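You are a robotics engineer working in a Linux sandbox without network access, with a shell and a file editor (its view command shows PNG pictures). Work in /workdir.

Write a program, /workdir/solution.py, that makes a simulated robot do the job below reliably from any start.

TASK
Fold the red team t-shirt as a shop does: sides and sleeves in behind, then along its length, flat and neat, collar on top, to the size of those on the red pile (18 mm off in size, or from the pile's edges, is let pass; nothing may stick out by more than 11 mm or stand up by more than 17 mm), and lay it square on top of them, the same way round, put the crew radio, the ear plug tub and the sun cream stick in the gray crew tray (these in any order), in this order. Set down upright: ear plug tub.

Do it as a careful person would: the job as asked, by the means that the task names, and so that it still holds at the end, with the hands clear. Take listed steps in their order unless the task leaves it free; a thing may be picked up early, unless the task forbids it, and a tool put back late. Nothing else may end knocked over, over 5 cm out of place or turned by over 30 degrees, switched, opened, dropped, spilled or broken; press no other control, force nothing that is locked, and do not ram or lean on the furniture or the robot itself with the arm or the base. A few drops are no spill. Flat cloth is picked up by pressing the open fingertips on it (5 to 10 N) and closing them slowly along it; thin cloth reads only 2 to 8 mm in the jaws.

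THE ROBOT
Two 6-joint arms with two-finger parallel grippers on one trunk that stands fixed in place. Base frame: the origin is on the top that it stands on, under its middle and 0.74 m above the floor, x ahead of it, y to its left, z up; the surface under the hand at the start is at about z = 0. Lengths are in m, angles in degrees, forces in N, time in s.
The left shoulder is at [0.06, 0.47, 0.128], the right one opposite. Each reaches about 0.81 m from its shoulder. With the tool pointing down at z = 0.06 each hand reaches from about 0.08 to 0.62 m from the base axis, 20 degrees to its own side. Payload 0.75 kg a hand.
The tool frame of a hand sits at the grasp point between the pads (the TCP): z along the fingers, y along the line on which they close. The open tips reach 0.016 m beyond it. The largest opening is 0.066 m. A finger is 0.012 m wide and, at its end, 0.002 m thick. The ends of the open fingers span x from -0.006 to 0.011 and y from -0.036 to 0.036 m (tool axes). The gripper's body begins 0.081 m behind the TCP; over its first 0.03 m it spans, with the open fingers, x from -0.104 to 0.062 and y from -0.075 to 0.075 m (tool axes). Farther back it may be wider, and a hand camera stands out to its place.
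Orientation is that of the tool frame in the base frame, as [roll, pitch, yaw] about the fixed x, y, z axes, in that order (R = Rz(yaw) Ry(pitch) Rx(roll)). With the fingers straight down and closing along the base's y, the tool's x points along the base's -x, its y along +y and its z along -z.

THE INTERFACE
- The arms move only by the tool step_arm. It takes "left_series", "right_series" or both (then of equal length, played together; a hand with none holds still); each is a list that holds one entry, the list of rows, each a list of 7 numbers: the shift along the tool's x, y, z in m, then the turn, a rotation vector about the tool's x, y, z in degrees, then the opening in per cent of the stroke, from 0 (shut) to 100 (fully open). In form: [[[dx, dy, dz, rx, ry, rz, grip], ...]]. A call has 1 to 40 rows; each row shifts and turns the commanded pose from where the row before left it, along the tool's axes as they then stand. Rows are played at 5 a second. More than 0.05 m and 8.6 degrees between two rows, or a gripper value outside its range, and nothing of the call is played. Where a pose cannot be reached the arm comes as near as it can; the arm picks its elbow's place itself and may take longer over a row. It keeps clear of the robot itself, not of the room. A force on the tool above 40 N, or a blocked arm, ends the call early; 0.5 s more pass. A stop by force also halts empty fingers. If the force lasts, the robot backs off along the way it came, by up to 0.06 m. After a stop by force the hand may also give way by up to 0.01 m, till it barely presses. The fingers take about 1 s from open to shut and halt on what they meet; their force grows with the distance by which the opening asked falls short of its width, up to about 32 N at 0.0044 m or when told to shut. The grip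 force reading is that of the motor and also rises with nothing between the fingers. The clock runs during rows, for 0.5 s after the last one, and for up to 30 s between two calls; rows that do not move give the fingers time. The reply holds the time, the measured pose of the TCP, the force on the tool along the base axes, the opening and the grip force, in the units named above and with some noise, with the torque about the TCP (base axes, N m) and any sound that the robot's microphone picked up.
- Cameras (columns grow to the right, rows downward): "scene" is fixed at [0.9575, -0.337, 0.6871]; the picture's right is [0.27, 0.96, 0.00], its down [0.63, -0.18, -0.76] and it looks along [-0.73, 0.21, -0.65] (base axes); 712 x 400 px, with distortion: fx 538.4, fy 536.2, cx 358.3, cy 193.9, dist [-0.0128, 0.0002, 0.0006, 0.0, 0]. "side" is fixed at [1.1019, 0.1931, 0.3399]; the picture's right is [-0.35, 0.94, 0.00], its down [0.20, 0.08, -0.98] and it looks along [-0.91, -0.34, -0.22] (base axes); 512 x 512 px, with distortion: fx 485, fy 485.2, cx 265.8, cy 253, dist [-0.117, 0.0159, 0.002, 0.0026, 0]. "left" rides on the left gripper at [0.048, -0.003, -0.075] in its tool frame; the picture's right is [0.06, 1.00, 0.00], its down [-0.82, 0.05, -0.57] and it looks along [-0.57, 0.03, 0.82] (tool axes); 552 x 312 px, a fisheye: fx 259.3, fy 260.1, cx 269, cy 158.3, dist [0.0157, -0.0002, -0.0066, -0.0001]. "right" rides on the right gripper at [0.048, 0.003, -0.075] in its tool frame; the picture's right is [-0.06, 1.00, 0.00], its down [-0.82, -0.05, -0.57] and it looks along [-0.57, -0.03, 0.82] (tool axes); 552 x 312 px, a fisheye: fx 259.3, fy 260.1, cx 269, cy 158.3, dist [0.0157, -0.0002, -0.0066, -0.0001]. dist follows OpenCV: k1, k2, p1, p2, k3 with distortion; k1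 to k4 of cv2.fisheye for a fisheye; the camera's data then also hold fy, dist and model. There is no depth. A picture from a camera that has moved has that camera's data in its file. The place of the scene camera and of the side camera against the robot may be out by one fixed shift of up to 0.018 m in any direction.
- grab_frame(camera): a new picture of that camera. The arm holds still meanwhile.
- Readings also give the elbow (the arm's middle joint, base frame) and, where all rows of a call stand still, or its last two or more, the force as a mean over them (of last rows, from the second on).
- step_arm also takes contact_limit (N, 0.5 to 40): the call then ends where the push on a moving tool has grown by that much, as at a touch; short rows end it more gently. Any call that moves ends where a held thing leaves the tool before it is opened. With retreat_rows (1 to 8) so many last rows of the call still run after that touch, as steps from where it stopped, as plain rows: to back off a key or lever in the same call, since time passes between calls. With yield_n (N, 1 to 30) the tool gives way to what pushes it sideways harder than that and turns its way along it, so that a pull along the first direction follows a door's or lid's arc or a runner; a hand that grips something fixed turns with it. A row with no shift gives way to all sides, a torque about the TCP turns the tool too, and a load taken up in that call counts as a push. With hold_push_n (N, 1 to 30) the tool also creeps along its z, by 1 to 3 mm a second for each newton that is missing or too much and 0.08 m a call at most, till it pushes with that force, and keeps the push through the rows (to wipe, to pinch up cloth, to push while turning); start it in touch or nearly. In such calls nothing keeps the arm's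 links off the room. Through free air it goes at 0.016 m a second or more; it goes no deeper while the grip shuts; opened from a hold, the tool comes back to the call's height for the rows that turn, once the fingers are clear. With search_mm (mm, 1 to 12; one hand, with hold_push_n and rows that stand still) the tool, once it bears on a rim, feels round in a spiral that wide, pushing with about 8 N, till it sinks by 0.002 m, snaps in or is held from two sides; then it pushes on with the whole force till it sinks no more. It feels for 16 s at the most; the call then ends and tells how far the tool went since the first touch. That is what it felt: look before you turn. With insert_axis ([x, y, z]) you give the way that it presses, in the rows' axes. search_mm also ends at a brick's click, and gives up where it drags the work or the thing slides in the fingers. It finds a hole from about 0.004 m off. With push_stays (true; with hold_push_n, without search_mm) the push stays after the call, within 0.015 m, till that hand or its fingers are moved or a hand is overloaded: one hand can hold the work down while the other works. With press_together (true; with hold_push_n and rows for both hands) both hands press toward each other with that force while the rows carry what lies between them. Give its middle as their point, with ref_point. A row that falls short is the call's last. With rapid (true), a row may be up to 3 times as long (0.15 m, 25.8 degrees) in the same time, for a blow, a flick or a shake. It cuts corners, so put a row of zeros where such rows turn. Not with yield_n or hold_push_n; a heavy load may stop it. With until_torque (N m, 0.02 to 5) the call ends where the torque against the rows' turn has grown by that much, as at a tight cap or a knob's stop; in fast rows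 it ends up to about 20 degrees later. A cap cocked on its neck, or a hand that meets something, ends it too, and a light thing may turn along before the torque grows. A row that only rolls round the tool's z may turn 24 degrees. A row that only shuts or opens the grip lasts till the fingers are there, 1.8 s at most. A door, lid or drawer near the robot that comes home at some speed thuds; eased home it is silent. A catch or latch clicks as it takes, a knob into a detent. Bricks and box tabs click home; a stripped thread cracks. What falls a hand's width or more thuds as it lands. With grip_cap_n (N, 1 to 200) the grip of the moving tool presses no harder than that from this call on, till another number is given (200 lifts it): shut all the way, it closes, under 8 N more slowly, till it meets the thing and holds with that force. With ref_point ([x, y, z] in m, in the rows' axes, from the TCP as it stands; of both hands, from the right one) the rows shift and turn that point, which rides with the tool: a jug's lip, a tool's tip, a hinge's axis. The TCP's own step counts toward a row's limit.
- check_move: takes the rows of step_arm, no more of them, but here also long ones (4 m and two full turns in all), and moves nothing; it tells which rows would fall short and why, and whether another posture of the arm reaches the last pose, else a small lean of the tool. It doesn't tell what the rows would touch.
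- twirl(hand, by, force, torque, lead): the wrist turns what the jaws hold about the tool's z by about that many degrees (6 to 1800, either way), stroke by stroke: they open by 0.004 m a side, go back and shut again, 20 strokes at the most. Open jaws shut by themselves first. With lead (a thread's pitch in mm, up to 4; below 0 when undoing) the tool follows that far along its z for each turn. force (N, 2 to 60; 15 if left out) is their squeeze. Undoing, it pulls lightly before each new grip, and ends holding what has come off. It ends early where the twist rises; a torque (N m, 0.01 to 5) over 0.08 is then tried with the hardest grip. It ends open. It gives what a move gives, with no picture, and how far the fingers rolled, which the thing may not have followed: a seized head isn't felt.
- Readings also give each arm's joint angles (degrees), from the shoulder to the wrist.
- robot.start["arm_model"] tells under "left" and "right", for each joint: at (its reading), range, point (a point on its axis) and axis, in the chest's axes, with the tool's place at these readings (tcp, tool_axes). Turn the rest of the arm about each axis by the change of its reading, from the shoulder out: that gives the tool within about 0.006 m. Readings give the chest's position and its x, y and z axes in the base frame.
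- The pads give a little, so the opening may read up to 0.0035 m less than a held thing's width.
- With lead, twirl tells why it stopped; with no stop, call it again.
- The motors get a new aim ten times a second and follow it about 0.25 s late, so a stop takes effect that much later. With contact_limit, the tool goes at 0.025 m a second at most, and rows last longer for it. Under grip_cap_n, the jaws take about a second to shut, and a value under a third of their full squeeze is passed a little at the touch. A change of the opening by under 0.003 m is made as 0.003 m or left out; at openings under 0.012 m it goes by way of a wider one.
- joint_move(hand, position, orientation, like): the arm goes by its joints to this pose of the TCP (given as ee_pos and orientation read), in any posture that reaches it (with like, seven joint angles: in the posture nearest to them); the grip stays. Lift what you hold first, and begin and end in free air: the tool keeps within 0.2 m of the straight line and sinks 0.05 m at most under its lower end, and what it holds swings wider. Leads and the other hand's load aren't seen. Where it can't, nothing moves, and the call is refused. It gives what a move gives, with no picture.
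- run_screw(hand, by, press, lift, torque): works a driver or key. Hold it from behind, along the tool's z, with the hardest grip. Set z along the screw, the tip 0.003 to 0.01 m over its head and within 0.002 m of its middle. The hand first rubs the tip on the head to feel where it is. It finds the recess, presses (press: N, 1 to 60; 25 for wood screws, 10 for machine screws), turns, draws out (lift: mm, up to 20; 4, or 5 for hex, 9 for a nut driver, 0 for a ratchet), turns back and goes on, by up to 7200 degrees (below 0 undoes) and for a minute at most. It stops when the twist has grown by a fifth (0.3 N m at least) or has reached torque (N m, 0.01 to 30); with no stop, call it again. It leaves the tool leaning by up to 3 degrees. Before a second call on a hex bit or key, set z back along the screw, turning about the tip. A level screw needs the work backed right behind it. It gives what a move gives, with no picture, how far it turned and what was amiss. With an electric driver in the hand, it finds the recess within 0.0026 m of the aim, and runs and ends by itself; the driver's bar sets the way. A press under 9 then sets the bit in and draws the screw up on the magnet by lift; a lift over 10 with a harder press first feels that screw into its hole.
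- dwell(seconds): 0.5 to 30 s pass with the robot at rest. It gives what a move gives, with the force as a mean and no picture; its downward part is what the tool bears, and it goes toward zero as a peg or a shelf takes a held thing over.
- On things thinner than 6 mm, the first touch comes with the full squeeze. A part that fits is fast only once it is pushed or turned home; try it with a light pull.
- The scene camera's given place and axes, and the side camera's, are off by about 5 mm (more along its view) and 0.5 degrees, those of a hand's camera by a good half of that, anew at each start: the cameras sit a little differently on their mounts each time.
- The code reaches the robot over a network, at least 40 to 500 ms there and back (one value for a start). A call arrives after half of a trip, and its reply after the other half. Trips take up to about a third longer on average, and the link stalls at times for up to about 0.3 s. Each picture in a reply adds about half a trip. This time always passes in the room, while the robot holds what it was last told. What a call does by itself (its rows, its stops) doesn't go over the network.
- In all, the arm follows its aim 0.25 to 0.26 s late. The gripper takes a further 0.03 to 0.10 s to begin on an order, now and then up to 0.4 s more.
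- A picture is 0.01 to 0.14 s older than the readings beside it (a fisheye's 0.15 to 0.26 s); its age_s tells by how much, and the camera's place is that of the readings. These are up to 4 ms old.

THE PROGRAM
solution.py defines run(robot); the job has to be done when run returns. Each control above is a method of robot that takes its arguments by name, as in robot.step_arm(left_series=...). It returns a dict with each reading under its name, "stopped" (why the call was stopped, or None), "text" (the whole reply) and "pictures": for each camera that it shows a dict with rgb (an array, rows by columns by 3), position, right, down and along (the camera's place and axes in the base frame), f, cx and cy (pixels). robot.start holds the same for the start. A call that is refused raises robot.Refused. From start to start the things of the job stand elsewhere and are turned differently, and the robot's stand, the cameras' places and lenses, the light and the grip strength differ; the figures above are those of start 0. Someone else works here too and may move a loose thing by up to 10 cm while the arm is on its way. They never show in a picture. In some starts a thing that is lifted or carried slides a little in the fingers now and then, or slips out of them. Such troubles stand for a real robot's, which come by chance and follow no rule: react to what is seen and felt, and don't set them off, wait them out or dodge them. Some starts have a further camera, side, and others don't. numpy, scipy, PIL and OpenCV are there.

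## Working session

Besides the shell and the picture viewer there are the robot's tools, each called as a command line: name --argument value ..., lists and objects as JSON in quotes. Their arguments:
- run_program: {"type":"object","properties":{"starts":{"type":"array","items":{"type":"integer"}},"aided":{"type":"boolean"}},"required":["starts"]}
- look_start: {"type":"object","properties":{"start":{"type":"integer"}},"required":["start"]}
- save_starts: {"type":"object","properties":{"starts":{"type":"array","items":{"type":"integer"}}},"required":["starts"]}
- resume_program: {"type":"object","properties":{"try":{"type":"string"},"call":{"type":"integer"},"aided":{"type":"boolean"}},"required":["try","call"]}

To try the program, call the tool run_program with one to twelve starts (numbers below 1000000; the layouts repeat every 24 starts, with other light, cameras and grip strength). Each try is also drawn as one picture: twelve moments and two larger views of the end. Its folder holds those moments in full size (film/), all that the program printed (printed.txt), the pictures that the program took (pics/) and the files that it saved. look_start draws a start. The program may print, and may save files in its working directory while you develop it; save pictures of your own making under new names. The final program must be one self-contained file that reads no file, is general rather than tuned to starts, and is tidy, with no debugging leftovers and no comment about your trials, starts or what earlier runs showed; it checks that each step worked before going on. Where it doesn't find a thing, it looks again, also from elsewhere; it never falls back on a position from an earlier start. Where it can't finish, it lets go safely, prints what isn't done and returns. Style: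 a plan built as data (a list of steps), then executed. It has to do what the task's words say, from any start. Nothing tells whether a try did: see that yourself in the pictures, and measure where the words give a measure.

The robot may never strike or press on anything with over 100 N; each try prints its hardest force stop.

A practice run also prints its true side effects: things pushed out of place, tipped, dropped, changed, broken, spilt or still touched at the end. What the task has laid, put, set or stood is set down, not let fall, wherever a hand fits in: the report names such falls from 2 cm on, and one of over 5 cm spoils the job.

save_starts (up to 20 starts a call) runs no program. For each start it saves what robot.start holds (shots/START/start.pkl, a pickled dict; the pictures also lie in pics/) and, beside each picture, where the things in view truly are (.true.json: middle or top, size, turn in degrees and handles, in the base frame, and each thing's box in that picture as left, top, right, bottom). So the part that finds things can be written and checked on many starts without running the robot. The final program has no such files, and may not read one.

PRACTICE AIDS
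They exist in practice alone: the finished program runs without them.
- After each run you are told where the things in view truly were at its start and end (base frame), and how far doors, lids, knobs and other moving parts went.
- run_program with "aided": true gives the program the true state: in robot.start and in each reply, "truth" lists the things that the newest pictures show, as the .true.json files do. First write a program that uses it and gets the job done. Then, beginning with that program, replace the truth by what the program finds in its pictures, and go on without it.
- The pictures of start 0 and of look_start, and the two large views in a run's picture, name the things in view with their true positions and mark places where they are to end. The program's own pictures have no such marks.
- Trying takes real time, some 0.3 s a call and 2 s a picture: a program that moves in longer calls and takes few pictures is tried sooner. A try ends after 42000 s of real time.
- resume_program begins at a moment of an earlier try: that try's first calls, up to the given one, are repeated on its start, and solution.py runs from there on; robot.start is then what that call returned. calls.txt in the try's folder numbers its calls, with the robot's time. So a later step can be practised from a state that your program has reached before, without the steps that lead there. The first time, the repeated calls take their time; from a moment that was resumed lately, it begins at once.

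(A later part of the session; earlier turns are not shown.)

```bash
cd /workdir; cat src/30_vision.py; cat dev/so.py; cat dev/zn.py; cat dev/fo.py
```

```text
# ---------------------------------------------------------------- pictures

Colour = namedtuple("Colour", "hue hue_spread saturation value dark_channel contrast")
RED = Colour(-3, 13, (0.36, 1), (0.15, 2), 1, 1.25)
ORANGE = Colour(18, 7, (0.5, 1), (0.25, 2), 2, 1.7)
YELLOW = Colour(49, 10, (0.45, 1), (0.3, 2), 2, 1.3)
BLUE = Colour(225, 25, (0.33, 1), (0.16, 2), 0, 1.7)
GRAY = Colour(222, 45, (0.04, 0.25), (0.22, 0.8), 1, 1.15)


class View:
    """A picture with its camera, whose place is corrected by what is known of the errors."""

    def __init__(self, rig, camera, picture):
        self.rig, self.camera, self.picture = rig, camera, picture
        rgb = cv2.GaussianBlur(picture["rgb"].astype(np.float32), (0, 0), 0.8)
        self.rgb = rgb / np.median(rgb[rgb.min(-1) >= np.percentile(rgb.min(-1), 85)], 0)   # the table is white
        self.hsv = cv2.cvtColor(self.rgb, cv2.COLOR_RGB2HSV)
        self.given = (np.asarray(picture["position"], float),
                      np.column_stack([picture["right"], picture["down"], picture["along"]]))
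        if camera in HANDS:
            arm = rig.arms[camera]
            tcp, axes = arm.read(rig.reply)
            self.joints = arm.inverse(tcp, axes)
            self.given = axes.T @ (self.given[0] - tcp), axes.T @ self.given[1]
        self.focal = np.array([picture["f"], picture.get("fy", picture["f"])])
        self.centre = np.array([picture["cx"], picture["cy"]])
        self.lens = np.asarray(picture.get("dist", np.zeros(5)), float)
        self.fisheye = picture.get("model") == "fisheye"

    def place(self, errors=None):
        """The camera's true position and axes."""
        position, axes = self.given
        if self.camera not in HANDS:
            errors = self.rig.scene_errors if errors is None else errors
            return position + errors[:3], axes @ turn(errors[3:])
        arm = self.rig.arms[self.camera]
        errors = arm.errors if errors is None else errors
        tcp, tool = arm.true_tcp(self.joints, errors)
        return tcp + tool @ (position + errors[9:12]), tool @ turn(errors[12:15]) @ axes

    def rays(self, pixels):
        """Unit rays through pixels, in the camera's axes."""
        flat = (np.asarray(pixels, float).reshape(-1, 2) - self.centre) / self.focal
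        if not len(flat):
            return np.zeros((0, 3))
        if not self.fisheye:
            flat = cv2.undistortPoints(flat[:, None], np.eye(3), self.lens)[:, 0]
            return unit(np.c_[flat, np.ones(len(flat))])
        angle = radius = np.linalg.norm(flat, axis=1)
        for _ in range(6):
            angle = radius / np.polyval([*self.lens[3::-1], 1], angle ** 2)
        return np.c_[unit(flat) * np.sin(angle)[:, None], np.cos(angle)]

    def pixels(self, points):
        """Pixels of points in the base frame; far outside the picture for those behind the camera."""
        position, axes = self.place()
        own = (np.asarray(points, float) - position) @ axes
        angle = np.arctan2(np.linalg.norm(own[..., :2], axis=-1), own[..., 2])[..., None]
        if self.fisheye:
            flat = unit(own[..., :2]) * angle * np.polyval([*self.lens[3::-1], 1], angle ** 2)
        else:
            k1, k2, p1, p2, k3 = self.lens
            a, b = np.moveaxis(own[..., :2] / np.maximum(own[..., 2:], 1e-3), -1, 0)
            r2 = a * a + b * b
            gain = np.polyval([k3, k2, k1, 1], r2)
            flat = np.stack([a * gain + 2 * p1 * a * b + p2 * (r2 + 2 * a * a),
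                             b * gain + 2 * p2 * a * b + p1 * (r2 + 2 * b * b)], -1)
        return np.where(angle < (1.3 if self.fisheye else 0.85), flat * self.focal + self.centre, -1e4)

    def on_level(self, rays, z, errors=None):
        """Where rays meet the level z."""
        position, axes = self.place(errors)
        rays = rays @ axes.T
        return position[:2] + rays[:, :2] * ((z - position[2]) / np.minimum(rays[:, 2], -0.02))[:, None]

    def sample(self, image, points):
        """Values of an image of this view at points of the base frame; 0 outside it."""
        pixels = self.pixels(points).astype(np.float32)
        return cv2.remap(image.astype(np.float32), pixels[..., 0], pixels[..., 1], cv2.INTER_LINEAR)

    def pale(self):
        return (self.hsv[..., 1] < 0.2) & (self.hsv[..., 2] > 0.45)

    def mask(self, colour):
        """Where the picture has this colour, with what the colour encloses."""
        hue, saturation, value = np.moveaxis(self.hsv, -1, 0)
        inside = np.abs((hue - colour.hue + 180) % 360 - 180) < colour.hue_spread
        for level, (low, high) in ((saturation, colour.saturation), (value, colour.value)):
            inside &= (low <= level) & (level <= high)
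        return ndimage.binary_fill_holes(ndimage.binary_opening(inside))

    def edge(self, colour):
        """Pixels, to a fraction, where a colour ends against something paler, and their outward ways."""
        mask = self.mask(colour)
        contours = cv2.findContours(mask.astype(np.uint8), cv2.RETR_EXTERNAL, cv2.CHAIN_APPROX_NONE)[0]
        pixels = np.vstack([np.zeros((0, 2), int)] + [c[:, 0] for c in contours if len(c) > 30])
        slope = np.gradient(cv2.GaussianBlur(mask.astype(np.float32), (0, 0), 2.0))
        outward = -unit(np.stack(slope[::-1], -1)[pixels[:, 1], pixels[:, 0]])
        steps = np.arange(-5, 6.01, 0.25)
        across = pixels[:, None] + steps[:, None] * outward[:, None]
        light = ndimage.map_coordinates(self.rgb[..., colour.dark_channel], [across[..., 1], across[..., 0]], order=1)
        inside, outside = light[:, :8], light[:, -10:]
        clear = ((outside.mean(1) > np.maximum(0.33, colour.contrast * inside.mean(1))) & (inside.min(1) > 0)
                 & (outside.min(1) > 0.8 * outside.mean(1)))
        rise = np.gradient(light, axis=1)
        rise = np.maximum(rise - 0.5 * rise.max(1, keepdims=True), 0)
        return (pixels + outward * ((rise * steps).sum(1) / (rise.sum(1) + 1e-9))[:, None])[clear], outward[clear]


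def look_from(rig, poses):
    """Bring the hands to these poses and take a picture with each."""
    rig.move({hand: [pose] for hand, pose in poses.items()}, speed=TRAVEL, rest=2)
    return [rig.look(hand) for hand in poses]


# ---------------------------------------------------------------- outlines
# An outline has one row for each corner, clockwise as seen from above:
# its place, and the lowest and highest level at which the thing is that wide.

Fit = namedtuple("Fit", "values misfit seen")


def prism(corners, low, high):
    return np.c_[corners, np.broadcast_to([low, high], (len(corners), 2))]


def placed(outline, frame):
    return np.c_[frame.to_table(outline[:, :2]), outline[:, 2:]]


def match_outline(views, colour, outline, yaws, taken=()):
    """The rough place of a large thing and how well it matches there, 1 at best.

    It is not sought inside the outlines that other things have taken.
    """
    step, corner, half = 0.005, np.array([-0.5, -1.2]), 110
    x, y = np.meshgrid(corner[0] + step * np.arange(360), corner[1] + step * np.arange(480), indexing="ij")
    grid = np.stack([x, y, np.full_like(x, outline[:, 3].mean())], -1)
    evidence = np.clip(sum(view.sample(np.where(view.mask(colour), 1, -1 * view.pale()), grid) for view in views), -1, 1)

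    def filled(image, cells, value):
        return cv2.fillPoly(image, [np.round(cells[:, ::-1]).astype(np.int32)], value)

    for other in taken:
        filled(evidence, (other[:, :2] - corner) / step, -1)
    matches = []
    for yaw in yaws:
        inside = filled(np.zeros((2 * half, 2 * half), np.float32), placed(outline, Frame(0, 0, yaw))[:, :2] / step + half, 1)
        template = 2 * inside - cv2.dilate(inside, np.ones((9, 9), np.uint8))
        scores = cv2.matchTemplate(evidence, template, cv2.TM_CCORR) / np.abs(template).sum()
        cell = np.array(np.unravel_index(scores.argmax(), scores.shape))
        matches.append((Frame(*(corner + step * (cell + half)), yaw), scores.max()))
    return max(matches, key=lambda match: match[1])


def fit_outline(views, colour, outline_for, start, spread):
    """Fit the values of outline_for to where the colour ends in the views.

    Also gives the median misfit in mm and the share of the outline that is seen where it should be.
    """
    level, edges = outline_for(start)[:, 2:].mean(), []
    for view in views:
        pixels, outward = view.edge(colour)
        rays = view.rays(pixels)
        points = view.on_level(rays, level)
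        outward = unit(view.on_level(view.rays(pixels + outward), level) - points)
        keep = rays @ view.place()[1][2] < -0.5
        edges.append((view, rays[keep], points[keep], outward[keep]))

    def normals(outline):
        return unit(np.roll(outline, -1, 0) - outline)[:, 1::-1] * [-1, 1]

    def pairs_at(values):
        outline = outline_for(values)
        levels = np.minimum(outline, np.roll(outline, -1, 0))[:, 2:]
        sides, crossings = [], []
        for view, rays, points, outward in edges:
            distances = side_distances(points, outline[:, :2]) + (outward @ normals(outline[:, :2]).T < 0.7)
            keep, side = distances.min(1) < 0.035, distances.argmin(1)
            sides.append(side[keep])
            crossings.append(np.stack([view.on_level(rays[keep], z) for z in levels[side[keep]].T], 1))
        return np.concatenate(sides), np.concatenate(crossings)

    def residuals_for(values):
        side, crossings = pairs_at(values)

        def residuals(values):
            corners = outline_for(values)[:, :2]
            return 1000 * ((crossings - corners[side, None]) * normals(corners)[side, None]).sum(-1).min(1)
        return residuals

    values, misfit = robust_fit(residuals_for, start, spread, [20, 20, 14, 10, 7, 5, 4, 3, 2, 2, 1.5, 1.5])
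    close = pairs_at(values)[1][np.abs(misfit) < 4].reshape(-1, 2)
    if len(close) < 20:
        return Fit(values, np.inf, 0.0)
    gaps = np.linalg.norm(points_along(outline_for(values)[:, :2])[:, None] - close, axis=-1).min(1)
    return Fit(values, np.median(np.abs(misfit)), np.mean(gaps < 0.006))


def fit_place(views, colour, outline, guess):
    """Fit a rigid outline. The fit's values are its frame."""
    fit = fit_outline(views, colour, lambda values: placed(outline, Frame(*values)), astuple(guess), [0.03, 0.03, 20])
    return fit._replace(values=Frame(*fit.values))


# so.py run: outline of the finished stack from the looks during the return (median of several views): size and stick-out per side
import sys; sys.path.insert(0,'/workdir/dev')
from rp import *
from tl import top
from multiprocessing import Pool
def redmask(im):
    im=im.astype(float); red=(im[...,2]>1.25*im[...,1])&(im[...,2]>45); dark=(im.max(-1)<110)&~red
    return red,ndimage.binary_dilation(ndimage.binary_opening(dark,iterations=2),iterations=3)
def one(d):
    nm=d.split('/')[-1].replace('_start','/')
    try:
        rig,views=load(d)
        pairs=[(a,b) for a,b in zip(views,views[1:]) if a.camera=='left' and b.camera=='right' and b.n==a.n+1 and abs(tip(a)[1]-tip(b)[1])<8 and abs(tip(a)[0][2]-.2)<.012 and a.n>100]
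        lv=[v for v in views if v.camera=='left' and v.n>pairs[-1][1].n][-3:]
        S=Shirt(Frame(0,0,0),.244,{1:np.array([.11,.106,.1]),-1:np.array([.11,.106,.1])}); R=[];W=[]
        for v in lv:
            q,_=match_outline([v],RED,PILE_OUTLINE,range(-45,46,5)); f=fit_shirt([v],on_pile(S,q)).values; q=f.frame.shifted(f.length/2+.008)
            im=top(cam(v),q.x,q.y,q.yaw,0.052,box=False); r,k=redmask(im); R.append(r&~k); W.append(~k)
        m=np.sum(R,0)>0.5*np.maximum(np.sum(W,0),0.5); m=ndimage.binary_fill_holes(ndimage.binary_opening(m)); L,n=ndimage.label(m); m=L==L[160,160]
        P=(160-np.argwhere(m)).astype(float); best=None
        for a in np.radians(np.arange(-8,8.1,.25)):
            Q=P@np.array([[np.cos(a),-np.sin(a)],[np.sin(a),np.cos(a)]]); ar=np.ptp(Q,axis=0).prod()
            if best is None or ar<best[0]: best=ar,Q,a
        size=np.ptp(best[1],axis=0)+1; out=[]
        Q=P
        for ax,s in ((0,-1),(0,1),(1,1),(1,-1)):
            o=np.round(Q[:,1-ax]); e=np.array([(s*Q[o==k,ax]).max() for k in np.unique(o)]); out.append(int(e.max()-np.median(e)))
        cs,_=cv2.findContours(m.astype(np.uint8),0,1); cv2.drawContours(im,cs,-1,(0,255,255),1); cv2.putText(im,nm,(2,12),0,0.45,(255,0,0),1)
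        return f'{nm} size {size[0]:.0f}x{size[1]:.0f} fill {m.sum()/size.prod():.2f} beyond median edge: near,far,left,right {out}',im
    except Exception as e: return f'{nm} {e!r}',np.zeros((320,320,3),np.uint8)
if __name__=='__main__':
    ds=[d for a in sys.argv[1:] for d in sorted(glob.glob(f'/workdir/runs/{a}*'))]
    rows=Pool(4).map(one,ds); print('\n'.join(r[0] for r in rows)); ims=[r[1] for r in rows]
    while len(ims)%4: ims.append(np.zeros_like(ims[0]))
    cv2.imwrite('/workdir/view/a.png',np.vstack([np.hstack(ims[i:i+4]) for i in range(0,len(ims),4)]))
# zn.py run starts... : enlarged ortho of the whole stack from the two looks straight above its near corners (pile frame), 10 mm ticks
import sys; sys.path.insert(0,'/workdir/dev')
from rp import *
from tl import top
from multiprocessing import Pool
def one(d):
    rig,views=load(d)
    pairs=[(a,b) for a,b in zip(views,views[1:]) if a.camera=='left' and b.camera=='right' and b.n==a.n+1 and abs(tip(a)[1]-tip(b)[1])<8 and abs(tip(a)[0][2]-.2)<.012 and a.n>100]
    a,b=pairs[0]; yaw=(tip(a)[1]+tip(b)[1])/2; g=Frame(*((tip(a)[0]+tip(b)[0])/2)[:2],yaw).shifted(.15)
    pv=[v for v in views if v.n<a.n and v.camera=='left' and tip(v)[0][2]>.235][-1]
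    p=fit_place([pv],RED,PILE_OUTLINE,g).values.shifted(-PILE_OFFSET)
    n=900; ims=[top(cam(v),p.x,p.y,p.yaw,0.06,S=.15,n=n,box=False) for v in pairs[-1]]
    im=np.hstack([ims[0][:,:n//2],ims[1][:,n//2:]])
    lab=cv2.cvtColor(im,cv2.COLOR_BGR2LAB); lab[...,0]=cv2.createCLAHE(2.5,(6,6)).apply(lab[...,0]); im=cv2.cvtColor(lab,cv2.COLOR_LAB2BGR)
    for k in range(0,n,30):
        for j in range(0,n,30): cv2.circle(im,(k,j),1,(255,255,0),-1)
    cv2.polylines(im,[np.round(np.array([(-107.5,-122),(107.5,-122),(107.5,122),(-107.5,122)])*3+450).astype(np.int32)],True,(0,255,255),1)
    im=im[630:870].copy(); cv2.putText(im,d[-3:],(2,16),0,0.6,(255,0,0),2); return im
if __name__=='__main__':
    ds=[glob.glob(f'/workdir/runs/{sys.argv[1]}_start{s}')[0] for s in sys.argv[2:]] or sorted(glob.glob(f'/workdir/runs/{sys.argv[1]}_*'))
    ims=Pool(4).map(one,ds)
    if len(ims)%2: ims.append(np.zeros_like(ims[0]))
    cv2.imwrite('/workdir/view/zn.png',np.vstack([np.hstack(ims[i:i+2]) for i in range(0,len(ims),2)]))
# fo.py RUNS: the top shirt's shift as seen while the fold is held
import sys; sys.path.insert(0,'/workdir/dev')
from rp import *
from tl import top
from multiprocessing import Pool
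def one(d):
    rig,views=load(d)
    pairs=[(a,b) for a,b in zip(views,views[1:]) if a.camera=='left' and b.camera=='right' and b.n==a.n+1 and abs(tip(a)[1]-tip(b)[1])<8 and abs(tip(a)[0][2]-.2)<.012 and a.n>100]
    a,b=pairs[0]; yaw=(tip(a)[1]+tip(b)[1])/2; g=Frame(*((tip(a)[0]+tip(b)[0])/2)[:2],yaw).shifted(.15)
    pv=[v for v in views if v.n<a.n and v.camera=='left' and tip(v)[0][2]>.235][-1]
    p=fit_place([pv],RED,PILE_OUTLINE,g).values
    held=[v for v in views if v.n<a.n][-2:]; shifts=np.arange(-.02,.04,.001); seen=[]; ims=[]
    for v,side in zip(held,(1,-1)):
        line=[[p.at(.109+s,.078*side,PILE_HEIGHT-.008) for s in shifts]]; m=v.sample(v.mask(RED),line)[0]>.5; seen.append(shifts[m].max() if m.any() else -1)
        ims.append(top(cam(v),*p.at(-PILE_OFFSET,0)[:2],p.yaw,0.033))
    ims+=[top(cam(v),*p.at(-PILE_OFFSET,0)[:2],p.yaw,0.058) for v in (pairs[0][0],pairs[-1][0])]
    return f'{d[-3:]} seen {mm(seen)} look {mm(p.to_own(g.at(0,0)))} tips {[mm(p.to_own(tip(v)[0])) for v in held]}',np.hstack(ims)
if __name__=='__main__':
    R=Pool(2).map(one,[d for a in sys.argv[1:] for d in sorted(glob.glob(f'/workdir/runs/{a}*'))]); print(*[r[0] for r in R],sep='\n')
    cv2.imwrite('/workdir/view/a.png',np.vstack([r[1] for r in R[:2]]))
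```

```bash
cd /workdir; cat src/40_calibrate.py; cat dev/b.sh; cat dev/ed.py; cat dev/eye.py | head -40; cat dev/fu.py; cat dev/rt.py
```

```text
# ---------------------------------------------------------------- the shirt as it lies

# One half of the shirt's pattern: u from the collar's tips to the hem, v across.
HALF_PATTERN = np.array([(0.0175, 0), (0.0155, 0.0241), (0.0088, 0.0469), (0, 0.0573), (0.0125, 0.0705),
                         (0.0503, 0.1688), (0.1198, 0.2854), (0.2239, 0.2199), (0.2067, 0.182), (0.5036, 0.182)])
SHIRT_LENGTH, BODY_HALF_WIDTH = HALF_PATTERN[-1]
SLEEVE_HALF_WIDTH = HALF_PATTERN[:, 1].max()
SHOULDER_U = 0.025
CLOTH_Z = 0.003
FOLD_HEIGHT = 0.016


@dataclass
class Shirt:
    """The shirt on a level, with its frame between the collar's tips.

    edges holds for each side that is folded in (1 left, -1 right) how far its fold lies
    from the frame's axis at the shoulder, half way down and at the far end.
    """
    frame: Frame
    length: float = SHIRT_LENGTH
    edges: dict = field(default_factory=dict)
    skew: float = 0.0
    level: float = 0.0

    def stations(self):
        return np.linspace(SHOULDER_U, self.length, 3)

    def edge(self, side, u):
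        return np.interp(u, self.stations(), self.edges[side])

    def own_outline(self):
        doubled = self.length < 0.75 * SHIRT_LENGTH
        halves = []
        for side in (1, -1):
            half = prism(HALF_PATTERN, CLOTH_Z, CLOTH_Z)
            if side in self.edges:
                top = FOLD_HEIGHT * (2 if doubled else 1) - 0.006
                half = np.vstack([half[:5], prism(np.c_[self.stations(), self.edges[side]], 0.006, top)])
            half[-1, 0] = self.length + side * self.skew
            halves.append(half * [1, side, 1, 1] + [0, 0, self.level, self.level])
        return np.vstack([halves[0], halves[1][:0:-1]])

    def outline(self):
        return placed(self.own_outline(), self.frame)

    def values(self):
        return np.concatenate([astuple(self.frame), [self.length, self.skew], *self.edges.values()])

    def with_values(self, values):
        return replace(self, frame=Frame(*values[:3]), length=values[3], skew=values[4],
                       edges=dict(zip(self.edges, values[5:].reshape(-1, 3))))

    def centred(self):
        """The same shirt with its axis midway between two side folds."""
        if len(self.edges) < 2:
            return self
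        line = np.polyfit(self.stations(), (self.edges[1] - self.edges[-1]) / 2, 1)
        frame = Frame(*self.frame.at(0, line[1])[:2], self.frame.yaw + np.degrees(line[0]))
        edges = {side: edge - side * np.polyval(line, self.stations()) for side, edge in self.edges.items()}
        return replace(self, frame=frame, edges=edges, skew=self.skew + line[0] * self.edges[1][-1])


def fit_shirt(views, guess):
    """Fit the place and the folds of a shirt. The fit's values are that shirt."""
    spread = [0.02, 0.02, 4, 0.02, 0.004] + [0.008] * 3 * len(guess.edges)
    fit = fit_outline(views, RED, lambda values: guess.with_values(values).outline(), guess.values(), spread)
    return fit._replace(values=guess.with_values(fit.values).centred())


def find_shirt(job, expected):
    """Look at the shirt from both sides, and from elsewhere if need be, and note how it lies."""
    rig, views = job.rig, []
    for shift, height, yaw in ((0, 0.22, 90), (-0.08, 0.26, 50), (0.06, 0.18, 100)):
        poses = {}
        for hand, arm in rig.arms.items():
            v = 0.06 + (expected.edges[arm.side][1] if arm.side in expected.edges else BODY_HALF_WIDTH)
            poses[hand] = Pose(expected.frame.at(expected.length / 2 + shift, arm.side * v, height),
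                               tool_axes(expected.frame.yaw - arm.side * yaw, 8), STROKE)
        views += look_from(rig, poses)
        fit = fit_shirt(views, expected)
        if fit.seen < 0.6:
            yaws = expected.frame.yaw + np.arange(-20, 21, 4)
            frame, _ = match_outline(views, RED, expected.own_outline(), yaws, [placed(PILE_OUTLINE, job.pile)])
            fit = fit_shirt(views, replace(expected, frame=frame))
        if fit.seen >= 0.6:
            job.shirt = fit.values
            return job.shirt
    raise Failed("the shirt does not have the outline that it should have")


# ---------------------------------------------------------------- calibration on the open shirt

# Looks for the left hand, mirrored for the right: u, v, height, yaw, lean, roll.
SEARCH_LOOKS = [(0.20, 0.18, 0.24, -20, -10, 0), (0.34, 0.24, 0.26, -60, -5, 0), (0.20, 0.36, 0.28, 0, -10, 0)]
CALIBRATION_LOOKS = [(0.10, 0.14, 0.22, 0, -15, 0), (0.16, 0.20, 0.13, 35, 0, 0), (0.05, 0.06, 0.08, 0, 0, 0),
                     (0.16, 0.16, 0.12, -40, 0, 22), (0.26, 0.20, 0.17, -85, 0, 0), (0.36, 0.22, 0.10, -110, 10, 0),
                     (0.38, 0.16, 0.09, -20, 15, -20), (0.30, 0.14, 0.18, 10, 5, 0)]


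def look_with_each_hand(rig, frame, looks):
    views = []
    for hand, arm in rig.arms.items():
        for u, v, z, yaw, lean, roll in looks:
            axes = tool_axes(frame.yaw + yaw * arm.side, lean, roll * arm.side)
            views += look_from(rig, {hand: Pose(frame.at(u, v * arm.side, z), axes, STROKE)})
        rig.park([hand])
    return views


def calibrate(rig, views, rough):
    """Fit the open shirt's frame and the errors of both arms and the scene camera to the shirt's outline."""
    count, pattern = len(Arm.ERROR_SPREAD), Shirt(rough).own_outline()[:, :2]
    share = {"left": slice(3, 3 + count), "right": slice(3 + count, 3 + 2 * count), "scene": slice(3 + 2 * count, None)}
    edges = [(view, view.rays(view.edge(RED)[0][::4])) for view in views]

    def residuals_for(x):
        pairs = []
        for view, rays in edges:
            errors = x[share[view.camera]]
            distances = side_distances(Frame(*x[:3]).to_own(view.on_level(rays, CLOTH_Z, errors)), pattern)
            keep = (distances.min(1) < 0.04) & (rays @ view.place(errors)[1][2] < -0.35)
            pairs.append((view, rays[keep], distances.argmin(1)[keep]))

        def residuals(x):
            corners = np.c_[Frame(*x[:3]).to_table(pattern), np.full(len(pattern), CLOTH_Z)]
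            out = []
            for view, rays, side in pairs:
                position, axes = view.place(x[share[view.camera]])
                planes = unit(np.cross(corners - position, np.roll(corners, -1, 0) - position)) @ axes
                out.append((rays * planes[side]).sum(1) * view.focal[0])
            return np.concatenate(out)
        return residuals

    spread = np.r_[0.05, 0.05, 5, Arm.ERROR_SPREAD, Arm.ERROR_SPREAD, [0.012] * 3, [0.5] * 3]
    start = np.r_[astuple(rough), np.zeros(len(spread) - 3)]
    x, misfit = robust_fit(residuals_for, start, spread, [16, 16, 12, 8, 8, 6, 4, 4, 3, 2, 2, 1.5, 1, 1, 0.7, 0.7, 0.7])
    if len(misfit) < 400 or np.median(np.abs(misfit)) > 0.5:
        return None
    rig.scene_errors = x[share["scene"]]
    for arm in rig.arms.values():
        joints = arm.joints_for(arm.pose)
        arm.errors = x[share[arm.name]]
        tcp, axes = arm.true_tcp(joints)
        arm.pose = Pose(tcp + TIP * axes[:, 2], axes, arm.pose.opening)
    return Frame(*x[:3])


def find_open_shirt(job):
    rig, base = job.rig, Frame(0, 0, 0)
    for hand, arm in rig.arms.items():
        rig.jump(hand, arm.rest_pose)
    for look in SEARCH_LOOKS:
        views = [rig.look("scene")] + look_with_each_hand(rig, base, [look])
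        rough, score = match_outline(views, RED, Shirt(base).own_outline(), range(-30, 31, 3))
        frame = score > 0.5 and calibrate(rig, views + look_with_each_hand(rig, rough, CALIBRATION_LOOKS), rough)
        if frame:
            job.shirt = Shirt(frame)
            return
    raise Failed("no open shirt is to be seen")


#!/bin/bash
# b.sh 'settings' [checkpoint.json] [extra.py]
cd /workdir
cat src/[0-9]*.py dev/runner.py > solution.py
if [ -n "$2" ]; then echo "CK = json.loads(r'''$(cat $2)''')" >> solution.py; python3 -c "import json;print('resume at call',json.load(open('$2'))['call'])"; fi
echo "$1" >> solution.py
if [ -n "$3" ]; then cat $3 >> solution.py; fi
python3 -m py_compile solution.py; date
def edit(p, *pairs):
    s = open(p).read()
    for a, b in pairs:
        assert s.count(a) == 1, (p, a, s.count(a))
        s = s.replace(a, b)
    open(p, 'w').write(s)
import numpy as np
from cm import EYE
EYE.update(zip(range(588,612),np.array([
[102,106,111,92,105,93,95,100,117,98,105,107,97,102,84,107,109,97,105,98,101,115,97,82],
[97,105,101,111,97,108,101,104,88,106,107,97,97,93,101,98,98,104,95,113,98,79,101,114],
[116,105,87,98,106,101,102,104,111,90,95,107,105,99,94,107,100,113,114,110,102,110,108,98],
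[93,101,112,104,100,110,109,106,95,111,115,93,99,100,115,101,106,104,92,121,98,102,104,106]]).T))
# fu.py run... : unaided runs; shirt on the pile after lay / after smoothing (pile frame as fitted before the lay), and last look
import sys; sys.path.insert(0,'/workdir/dev')
from rp import *
from tl import top
from multiprocessing import Pool
def edges(vs,p):
    E=[]; half=[]; 
    for v,side in zip(vs,(1,-1)):
        c=cam(v); im=top(c,p.x,p.y,p.yaw,0.058,box=False).astype(float); red=(im[...,2]>1.25*im[...,1])&(im[...,2]>45); red=ndimage.binary_opening(red,iterations=1)
        red=red[:,:160] if side>0 else red[:,:159:-1]
        e=np.where(red.any(1),160-red.argmax(1),0); E.append([int(e[200:285].max()),int(e[120:200].max()),int(e[38:120].max())])
        im=top(c,p.x,p.y,p.yaw,0.058); half.append(im[:,:160] if side>0 else im[:,160:])
    return E,np.hstack(half)
def one(d):
    nm=d.split('/')[-1].replace('_start','/')
    try:
        rig,views=load(d); sc=[i for i,v in enumerate(views) if v.camera=='scene']
        pairs=[(a,b) for a,b in zip(views,views[1:]) if a.camera=='left' and b.camera=='right' and b.n==a.n+1 and abs(tip(a)[1]-tip(b)[1])<8 and abs(tip(a)[0][2]-.2)<.012 and a.n>100]
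        a,b=pairs[0]; yaw=(tip(a)[1]+tip(b)[1])/2; g=Frame(*((tip(a)[0]+tip(b)[0])/2)[:2],yaw).shifted(.15)
        pv=[v for v in views if v.n<a.n and v.camera=='left' and tip(v)[0][2]>.235][-1]
        p=fit_place([pv],RED,PILE_OUTLINE,g).values.shifted(-PILE_OFFSET)
        E0,im0=edges(pairs[0],p); E,im1=edges(pairs[-1],p)
        f=fit_shirt(list(pairs[-1]),on_pile(Shirt(p,.244,{1:FOLDED_EDGE,-1:FOLDED_EDGE}),p.shifted(PILE_OFFSET))); c=p.to_own(f.values.outline())
        s=f"{nm} lay w{max(E0[0])+max(E0[1])} | L{E[0]} R{E[1]} w{max(E[0])+max(E[1])} fit u{mm([c[:,0].min(),c[:,0].max()])} v{mm([c[:,1].min(),c[:,1].max()])} seen {f.seen:.2f}"
        lv=[v for v in views if v.camera=='left'][-1]; t,y=tip(lv)
        q,_=match_outline([lv],RED,PILE_OUTLINE,range(-45,46,5)); f=fit_shirt([lv],on_pile(f.values,q)).values; q=f.frame.shifted(f.length/2)
        im2=top(cam(lv),q.x,q.y,q.yaw,0.058); cv2.putText(im1,nm,(2,12),0,0.45,(255,0,0),1)
        return s.replace(', ',','),np.vstack([im1,im2])
    except Exception as e: return f'{nm} {e!r}',np.zeros((640,320,3),np.uint8)
if __name__=='__main__':
    ds=[d for a in sys.argv[1:] for d in sorted(glob.glob(f'/workdir/runs/{a}*'))]
    rows=Pool(4).map(one,ds); print('\n'.join(r[0] for r in rows)); ims=[r[1] for r in rows]
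    while len(ims)%6: ims.append(np.zeros_like(ims[0]))
    cv2.imwrite('/workdir/view/a.png',np.vstack([np.hstack(ims[i:i+6]) for i in range(0,len(ims),6)]))
# rt.py RUN..: return track as the program fits it (shirt outline), relative to home
import sys; sys.path.insert(0,'/workdir/dev')
from rp import *
from multiprocessing import Pool
def track(d):
    rig,views=load(d)
    pairs=[(a,b) for a,b in zip(views,views[1:]) if a.camera=='left' and b.camera=='right' and b.n==a.n+1 and abs(tip(a)[1]-tip(b)[1])<8 and abs(tip(a)[0][2]-.2)<.012 and a.n>100]
    hv=[v for v in views[19:] if v.camera=='left'][1]
    q,_=match_outline([hv],RED,PILE_OUTLINE,range(-45,46,5),[Shirt(Frame(*rig.open)).outline()]); home=fit_place([hv],RED,PILE_OUTLINE,q).values
    a,b=pairs[-1]; g=Frame(*((tip(a)[0]+tip(b)[0])/2)[:2],(tip(a)[1]+tip(b)[1])/2).shifted(.15)
    S=fit_shirt([a,b],on_pile(Shirt(g,.244,{1:FOLDED_EDGE,-1:FOLDED_EDGE}),g)).values; T=[g]
    for v in views:
        if v.camera=='left' and v.n>b.n:
            q,_=match_outline([v],RED,PILE_OUTLINE,range(-45,46,5)); f=fit_shirt([v],on_pile(S,q)).values; T.append(f.frame.shifted(PILE_OFFSET+f.length/2))
    return rig,S,home,T
def one(d):
    try:
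        rig,S,home,T=track(d)
        return f"{d[-3:]} home {fr(home)} n {len(T)-1} err {mm(home.to_own(T[-1].at(0,0)))} {T[-1].yaw-home.yaw:.0f} | "+' '.join(f'{f.x*1e3:.0f},{f.y*1e3:.0f},{f.yaw:.0f}' for f in T)
    except Exception as e: return f'{d[-3:]} {e!r}'
if __name__=='__main__':
    print(*Pool(4).map(one,[d for a in sys.argv[1:] for d in sorted(glob.glob(f'/workdir/runs/{a}*'))]),sep='\n')
```

```bash
cd /workdir; export OMP_NUM_THREADS=1; time python3 dev/so.py 146; cp view/a.png view/so146.png; python3 dev/zn.py 146
```

```text
146/600 size 252x209 fill 0.91 beyond median edge: near,far,left,right [4, 2, 4, 9]
146/601 size 248x209 fill 0.92 beyond median edge: near,far,left,right [6, 2, 6, 6]
146/602 size 250x211 fill 0.91 beyond median edge: near,far,left,right [7, 2, 4, 10]
146/603 size 246x213 fill 0.92 beyond median edge: near,far,left,right [5, 3, 7, 5]
146/604 size 247x224 fill 0.88 beyond median edge: near,far,left,right [5, 5, 15, 9]
146/605 size 255x219 fill 0.89 beyond median edge: near,far,left,right [16, 6, 7, 6]
146/606 size 247x210 fill 0.93 beyond median edge: near,far,left,right [4, 2, 2, 8]
146/607 size 250x227 fill 0.88 beyond median edge: near,far,left,right [10, 1, 11, 10]
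146/608 size 249x210 fill 0.89 beyond median edge: near,far,left,right [8, 3, 11, 5]
146/609 size 248x224 fill 0.87 beyond median edge: near,far,left,right [7, 2, 14, 10]
146/610 size 252x213 fill 0.93 beyond median edge: near,far,left,right [4, 1, 3, 5]
146/611 size 248x217 fill 0.88 beyond median edge: near,far,left,right [10, 1, 7, 11]
real	0m16.698s
user	0m30.916s
sys	0m1.361s
```

View /workdir/view/so146.png

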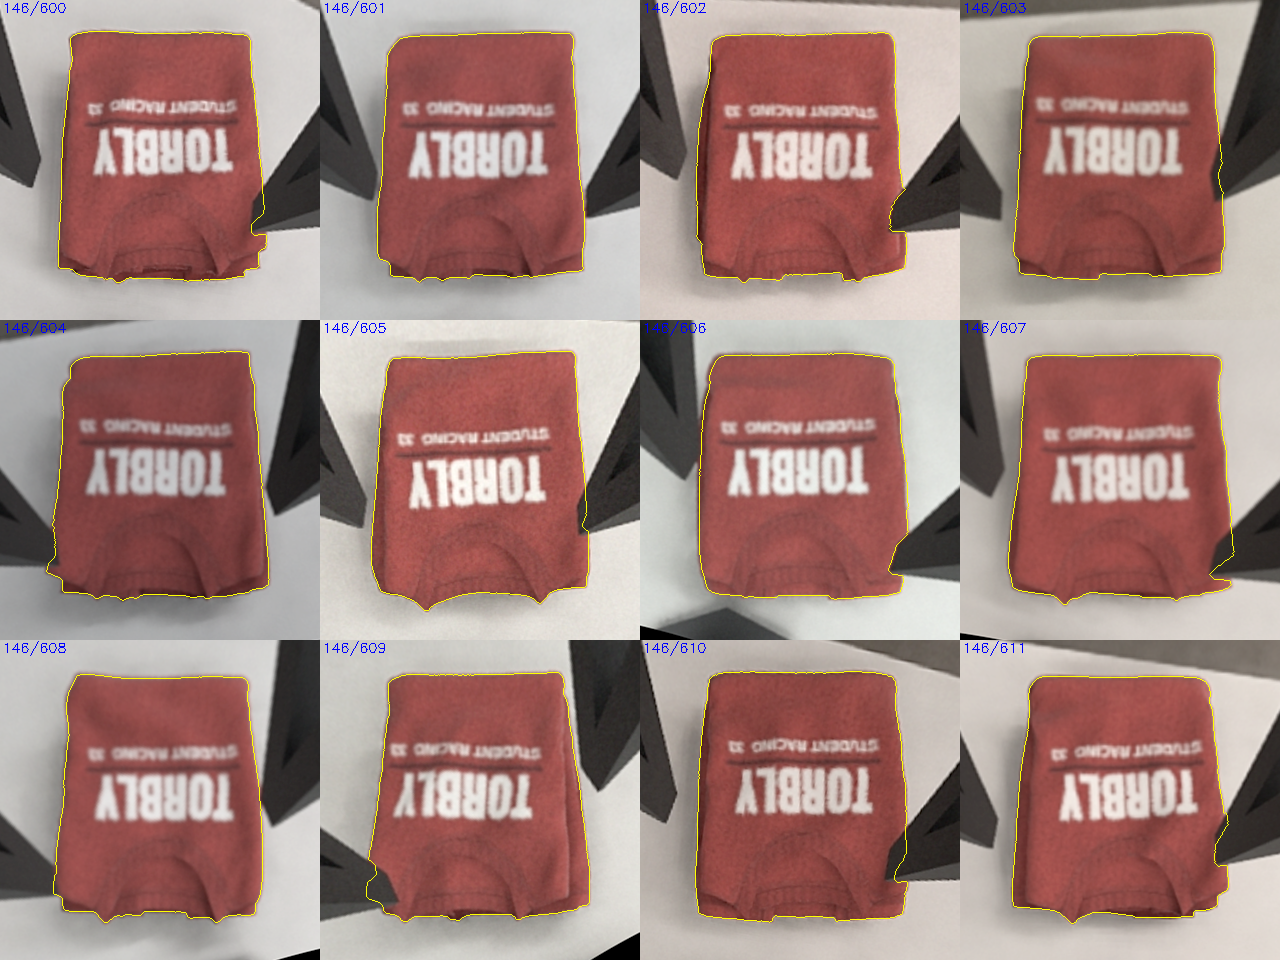

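```bash
cd /workdir; export OMP_NUM_THREADS=1; cat dev/cm2.py; ls -t dev | head -20; cat dev/runner.py | head -80
```

```text
import sys; sys.path.insert(0,'/workdir/dev')
from rp import *
from cm import one as one0, EYE
from fu import edges
from multiprocessing import Pool
def one(d):
  try:
    o=one0(d); rig,views=load(d)
    P2=[(a,b) for a,b in zip(views,views[1:]) if a.camera=='left' and b.camera=='right' and b.n==a.n+1]
    lays=[p for p in P2 if abs(tip(p[0])[1]-tip(p[1])[1])<8 and abs(tip(p[0])[0][2]-.2)<.012 and p[0].n>100]; lay=lays[0]
    side=[p for p in P2 if p[0].n<lay[0].n and abs(tip(p[0])[1]-tip(p[1])[1])>150 and tip(p[0])[0][2]>.21]
    mid=lambda a,b: Frame(*((tip(a)[0]+tip(b)[0])/2)[:2],(tip(a)[1]+tip(b)[1])/2)
    pv=[v for v in views if v.n<lay[0].n and v.camera=='left' and tip(v)[0][2]>.235][-1]
    p=fit_place([pv],RED,PILE_OUTLINE,mid(*lay).shifted(.15)).values.shifted(-PILE_OFFSET)
    E,_=edges(lays[-1],p); o['E']=np.array(E)
    l=fit_shirt(list(side[-2]),Shirt(mid(*side[-2]).shifted(-.252),SHIRT_LENGTH,{1:FOLDED_EDGE,-1:FOLDED_EDGE})).values
    def end(v,u0,sgn,vv,z):
        us=np.arange(-.03,.03,.0005); L=[[l.frame.at(u0+sgn*u,w,z) for u in us] for w in vv]
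        return 1e3*np.median(u0+sgn*(us[0]+.0005*v.sample(v.mask(RED),L).sum(1)))
    for k,v in zip('LR',side[-2]):
        o['hem'+k]=end(v,l.length,1,np.arange(-.02,.021,.005),.004); o['neck'+k]=end(v,.0175,-1,np.arange(-.015,.016,.005),.004)
    o['hemleft']=end(side[-2][0],l.length,1,np.arange(.05,.09,.005),.008)-o['hemL']; o['hemright']=end(side[-2][1],l.length,1,-np.arange(.05,.09,.005),.008)-o['hemR']
    o['dx']=(o['hemL']-o['hemR']+o['neckL']-o['neckR'])/2; o['lenL']=o['hemL']-o['neckL']; o['lenR']=o['hemR']-o['neckR']
    for k in ('hemL','hemR','neckL','neckR'): del o[k]
    f=fit_shirt(list(side[-3]),Shirt(mid(*side[-3]).shifted(-.252,-.043),SHIRT_LENGTH,{-1:FOLDED_EDGE})).values
    for i in range(3): o[f'f{i}']=f.edges[-1][i]*1e3
    o['fyaw']=f.frame.yaw; o['flen']=f.length*1e3; o['fy']=f.frame.y*1e3; o['x0']=rig.open[0]*1e3
    for h in HANDS:
        for i in (3,4,5): o[f'e{h[0]}{i}']=rig.arms[h].errors[i]
    return o
  except Exception as e: print(d,repr(e))
if __name__=='__main__':
    R=[r for r in Pool(4).map(one,[d for a in sys.argv[1:] for d in sorted(glob.glob(f'/workdir/runs/{a}*'))]) if r]; pickle.dump(R,open('dev/cm2.pkl','wb'))
    A=[r for r in R if r['n'] in EYE]; B=[r for r in R if r['n'] not in EYE]; print(len(A),len(B))
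    Y=lambda S: [np.array([r['E'][0,0]-r['E'][1,0] for r in S])/2,np.array([r['E'][0,0]+r['E'][1,0] for r in S])]
    print([(y.mean().round(1),y.std().round(1)) for S in (A,B) for y in Y(S)])
    for k in R[0]:
        if k=='E': continue
        x=np.array([r[k] for r in R]); print(f'{k:8}{x.mean():7.1f}{x.std():6.1f}',*[f"{np.corrcoef([r[k] for r in S],Y(S)[j])[0,1]:6.2f}" for j in (0,1) for S in (A,B)])
pr.pkl
eye.py
ht.py
final_145.py
cm2.pkl
cm2.py
cm.pkl
cm.py
zn.py
final_144.py
fo.py
final_143.py
sh3.py
runner.py
x_near.py
rs.py
hs.py
fsim.py
rs.pkl
dz.py

# ======================= dev runner =======================
import pickle, json, time, sys
from numpy import array
np.set_printoptions(linewidth=200, suppress=True, precision=4)
T0 = time.time(); VIEWS = []; CK = None; ONLY = None; STOP = None; SNAP = True; VERBOSE = True; SIDES = ('length', 'lay')
LOG = open('log.txt', 'w')
def P(*a):
    print(*a, file=LOG, flush=True)
    if str(a[0]).startswith(('Not done', '   REFUSED')): print(*a, flush=True)
def mm(x): return np.round(np.asarray(x, float) * 1e3).astype(int).tolist()
def fr(f): return f'({f.x*1e3:.0f},{f.y*1e3:.0f},{f.yaw:.1f})' if f else 'None'
def sh(s): return f'{fr(s.frame)} len {s.length*1e3:.0f} skew {s.skew*1e3:.0f} ' + ' '.join(f'{k}:{mm(v)}' for k, v in s.edges.items())
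class Counted:
    def __init__(s, robot, n=0): s._r = robot; s.n = n; s.start = robot.start; s.Refused = robot.Refused; s.truth = robot.start.get('truth'); s.merged = {}
    def __getattr__(s, name):
        f = getattr(s._r, name)
        def g(*a, **k):
            s.n += 1
            try: r = f(*a, **k)
            except s._r.Refused as e: P('   REFUSED', name, e); raise
            if r.get('truth'):
                s.truth = r['truth']
                if r.get('pictures'): s.merged.update({(t['name'], 'folded' in t['name'] and t['centre'][2] > 0.02): t for t in r['truth'] if 'centre' in t})
            if r.get('stopped') or 'out of reach' in r['text']: P('   STOP', s.n, name, r.get('stopped'), '|', r['text'][:300].replace('\n', ' '))
            if r.get('sound') or r.get('heard'): P('   SOUND', s.n, r.get('sound') or r.get('heard'))
            return r
        return g
def say(rig, tag, hands=HANDS):
    L = rig.reply
    P(f"   {tag} #{rig.robot.n} t={L['time_s']:.1f} " + ' | '.join(f"{h[0]} {mm(rig.where(h).tip)} e{mm(rig.where(h).tip-rig.arms[h].pose.tip)} F{np.round(L[h+'_ft_force']).astype(int).tolist()} w{L[h+'_width']*1e3:.1f}" for h in hands))
def _wrap():
    g = globals()
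    pp0 = g['push_pile']
    def pp(job, face, push, longest=LONGEST_PUSH):
        P(f'   PUSH way {face.way} len {min(longest, push.length)*1e3:.0f}/{push.length*1e3:.0f} bend {push.first:.1f} {push.last:.1f} slant {push.slant:.1f} from {fr(job.pile)}'); pp0(job, face, push, longest); P('      -> pile', fr(job.pile))
    g['push_pile'] = pp
    look0, play0, fs0, fp0, st0, mo0 = Rig.look, Rig.play, g['fit_shirt'], g['fit_place'], g['spot_thing'], g['match_outline']
    def look(rig, camera):
        v = look0(rig, camera); p, A = v.place(); c = dict(v.picture); c['position'] = p; c['right'], c['down'], c['along'] = A.T; c['name'] = camera; c['truth'] = rig.robot.truth; c['call'] = rig.robot.n
        VIEWS.append(c); return v
    def play(rig, rows, **o):
        r = play0(rig, rows, **o)
        if VERBOSE and min(p[-1].tip[2] for p in rows.values()) < 0.075 or any(rig.arms[h].pose.opening == 0 for h in rows): say(rig, sys._getframe(3).f_code.co_name[:10] if sys._getframe(2).f_code.co_name == 'move' else sys._getframe(1).f_code.co_name[:10], list(rows))
        return r
    def fs(views, guess):
        f = fs0(views, guess); P(f'   shirt guess {sh(guess)}\n   shirt fit   {sh(f.values)} misfit {f.misfit:.1f} seen {f.seen:.2f} [view {len(VIEWS)-1}]'); return f
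    def fp(views, colour, outline, guess):
        f = fp0(views, colour, outline, guess); P(f"   {'pile' if colour is RED else 'tray'} guess {fr(guess)} fit {fr(f.values)} misfit {f.misfit:.1f} seen {f.seen:.2f} [view {len(VIEWS)-1}]"); return f
    def st(view, thing):
        r = st0(view, thing); P(f"   spot {thing.name} {fr(r.frame) + ('' if r.shape is thing.shapes[0] else ' LYING') if r else None} [view {len(VIEWS)-1}]"); return r
    def mo(*a, **k):
        r = mo0(*a, **k); P(f'   match {fr(r[0])} {r[1]:.2f}'); return r
    Rig.look, Rig.play, g['fit_shirt'], g['fit_place'], g['spot_thing'], g['match_outline'] = look, play, fs, fp, st, mo
def snap(rig, cams=('scene', 'side')):
    for c in cams:
        if c in rig.robot.start['pictures'] or c == 'scene':
            try: rig.look(c)
            except rig.robot.Refused: pass
def save(job, name, done):
    rig = job.rig
    with np.printoptions(precision=17, suppress=False):
        d = dict(call=rig.robot.n, done=sorted(x for x in done if x), scene=rig.scene_errors.tolist(), job={k: repr(getattr(job, k)) for k in ('shirt', 'pile', 'pile_home')})
    for h, a in rig.arms.items():
        d[h] = dict(errors=a.errors.tolist(), aim=[x.tolist() for x in a.aim], pose=[a.pose.tip.tolist(), a.pose.axes.tolist(), float(a.pose.opening)], trend=a.trend.tolist())
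    json.dump(d, open(f'ck_{name}.json', 'w'))
def load(job, d):
    rig = job.rig; rig.scene_errors = np.array(d['scene'])
    for h, a in rig.arms.items():
        e = d[h]; a.errors = np.array(e['errors']); a.aim = tuple(np.array(x) for x in e['aim']); a.pose = Pose(np.array(e['pose'][0]), np.array(e['pose'][1]), e['pose'][2]); a.trend = np.array(e['trend']); a.aim_guessed = False
    for k, v in d['job'].items(): setattr(job, k, eval(v))
def truths(rig):
    for t in rig.robot.merged.values():
        if t['name'] == 'red team t-shirt': P('   TRUE shirt corners', [mm(p) for p in t['corners']], 'own', [mm(p) for p in t['own_corners']], 'neck', mm(t['neck']), 'top', t['top_z'])
        elif any(k in t['name'] for k in ('folded', 'pile', 'tray', 'radio', 'tub', 'stick')) and 'centre' in t: P('   TRUE', t['name'], mm(t['centre']), t.get('yaw'), t.get('tilt', ''))
def run(robot):
    _wrap()
    job, done = Job(Rig(Counted(robot, CK['call'] if CK else 0))), {None}
    if CK: load(job, CK); done |= set(CK['done'])
    for step in PLAN:
```

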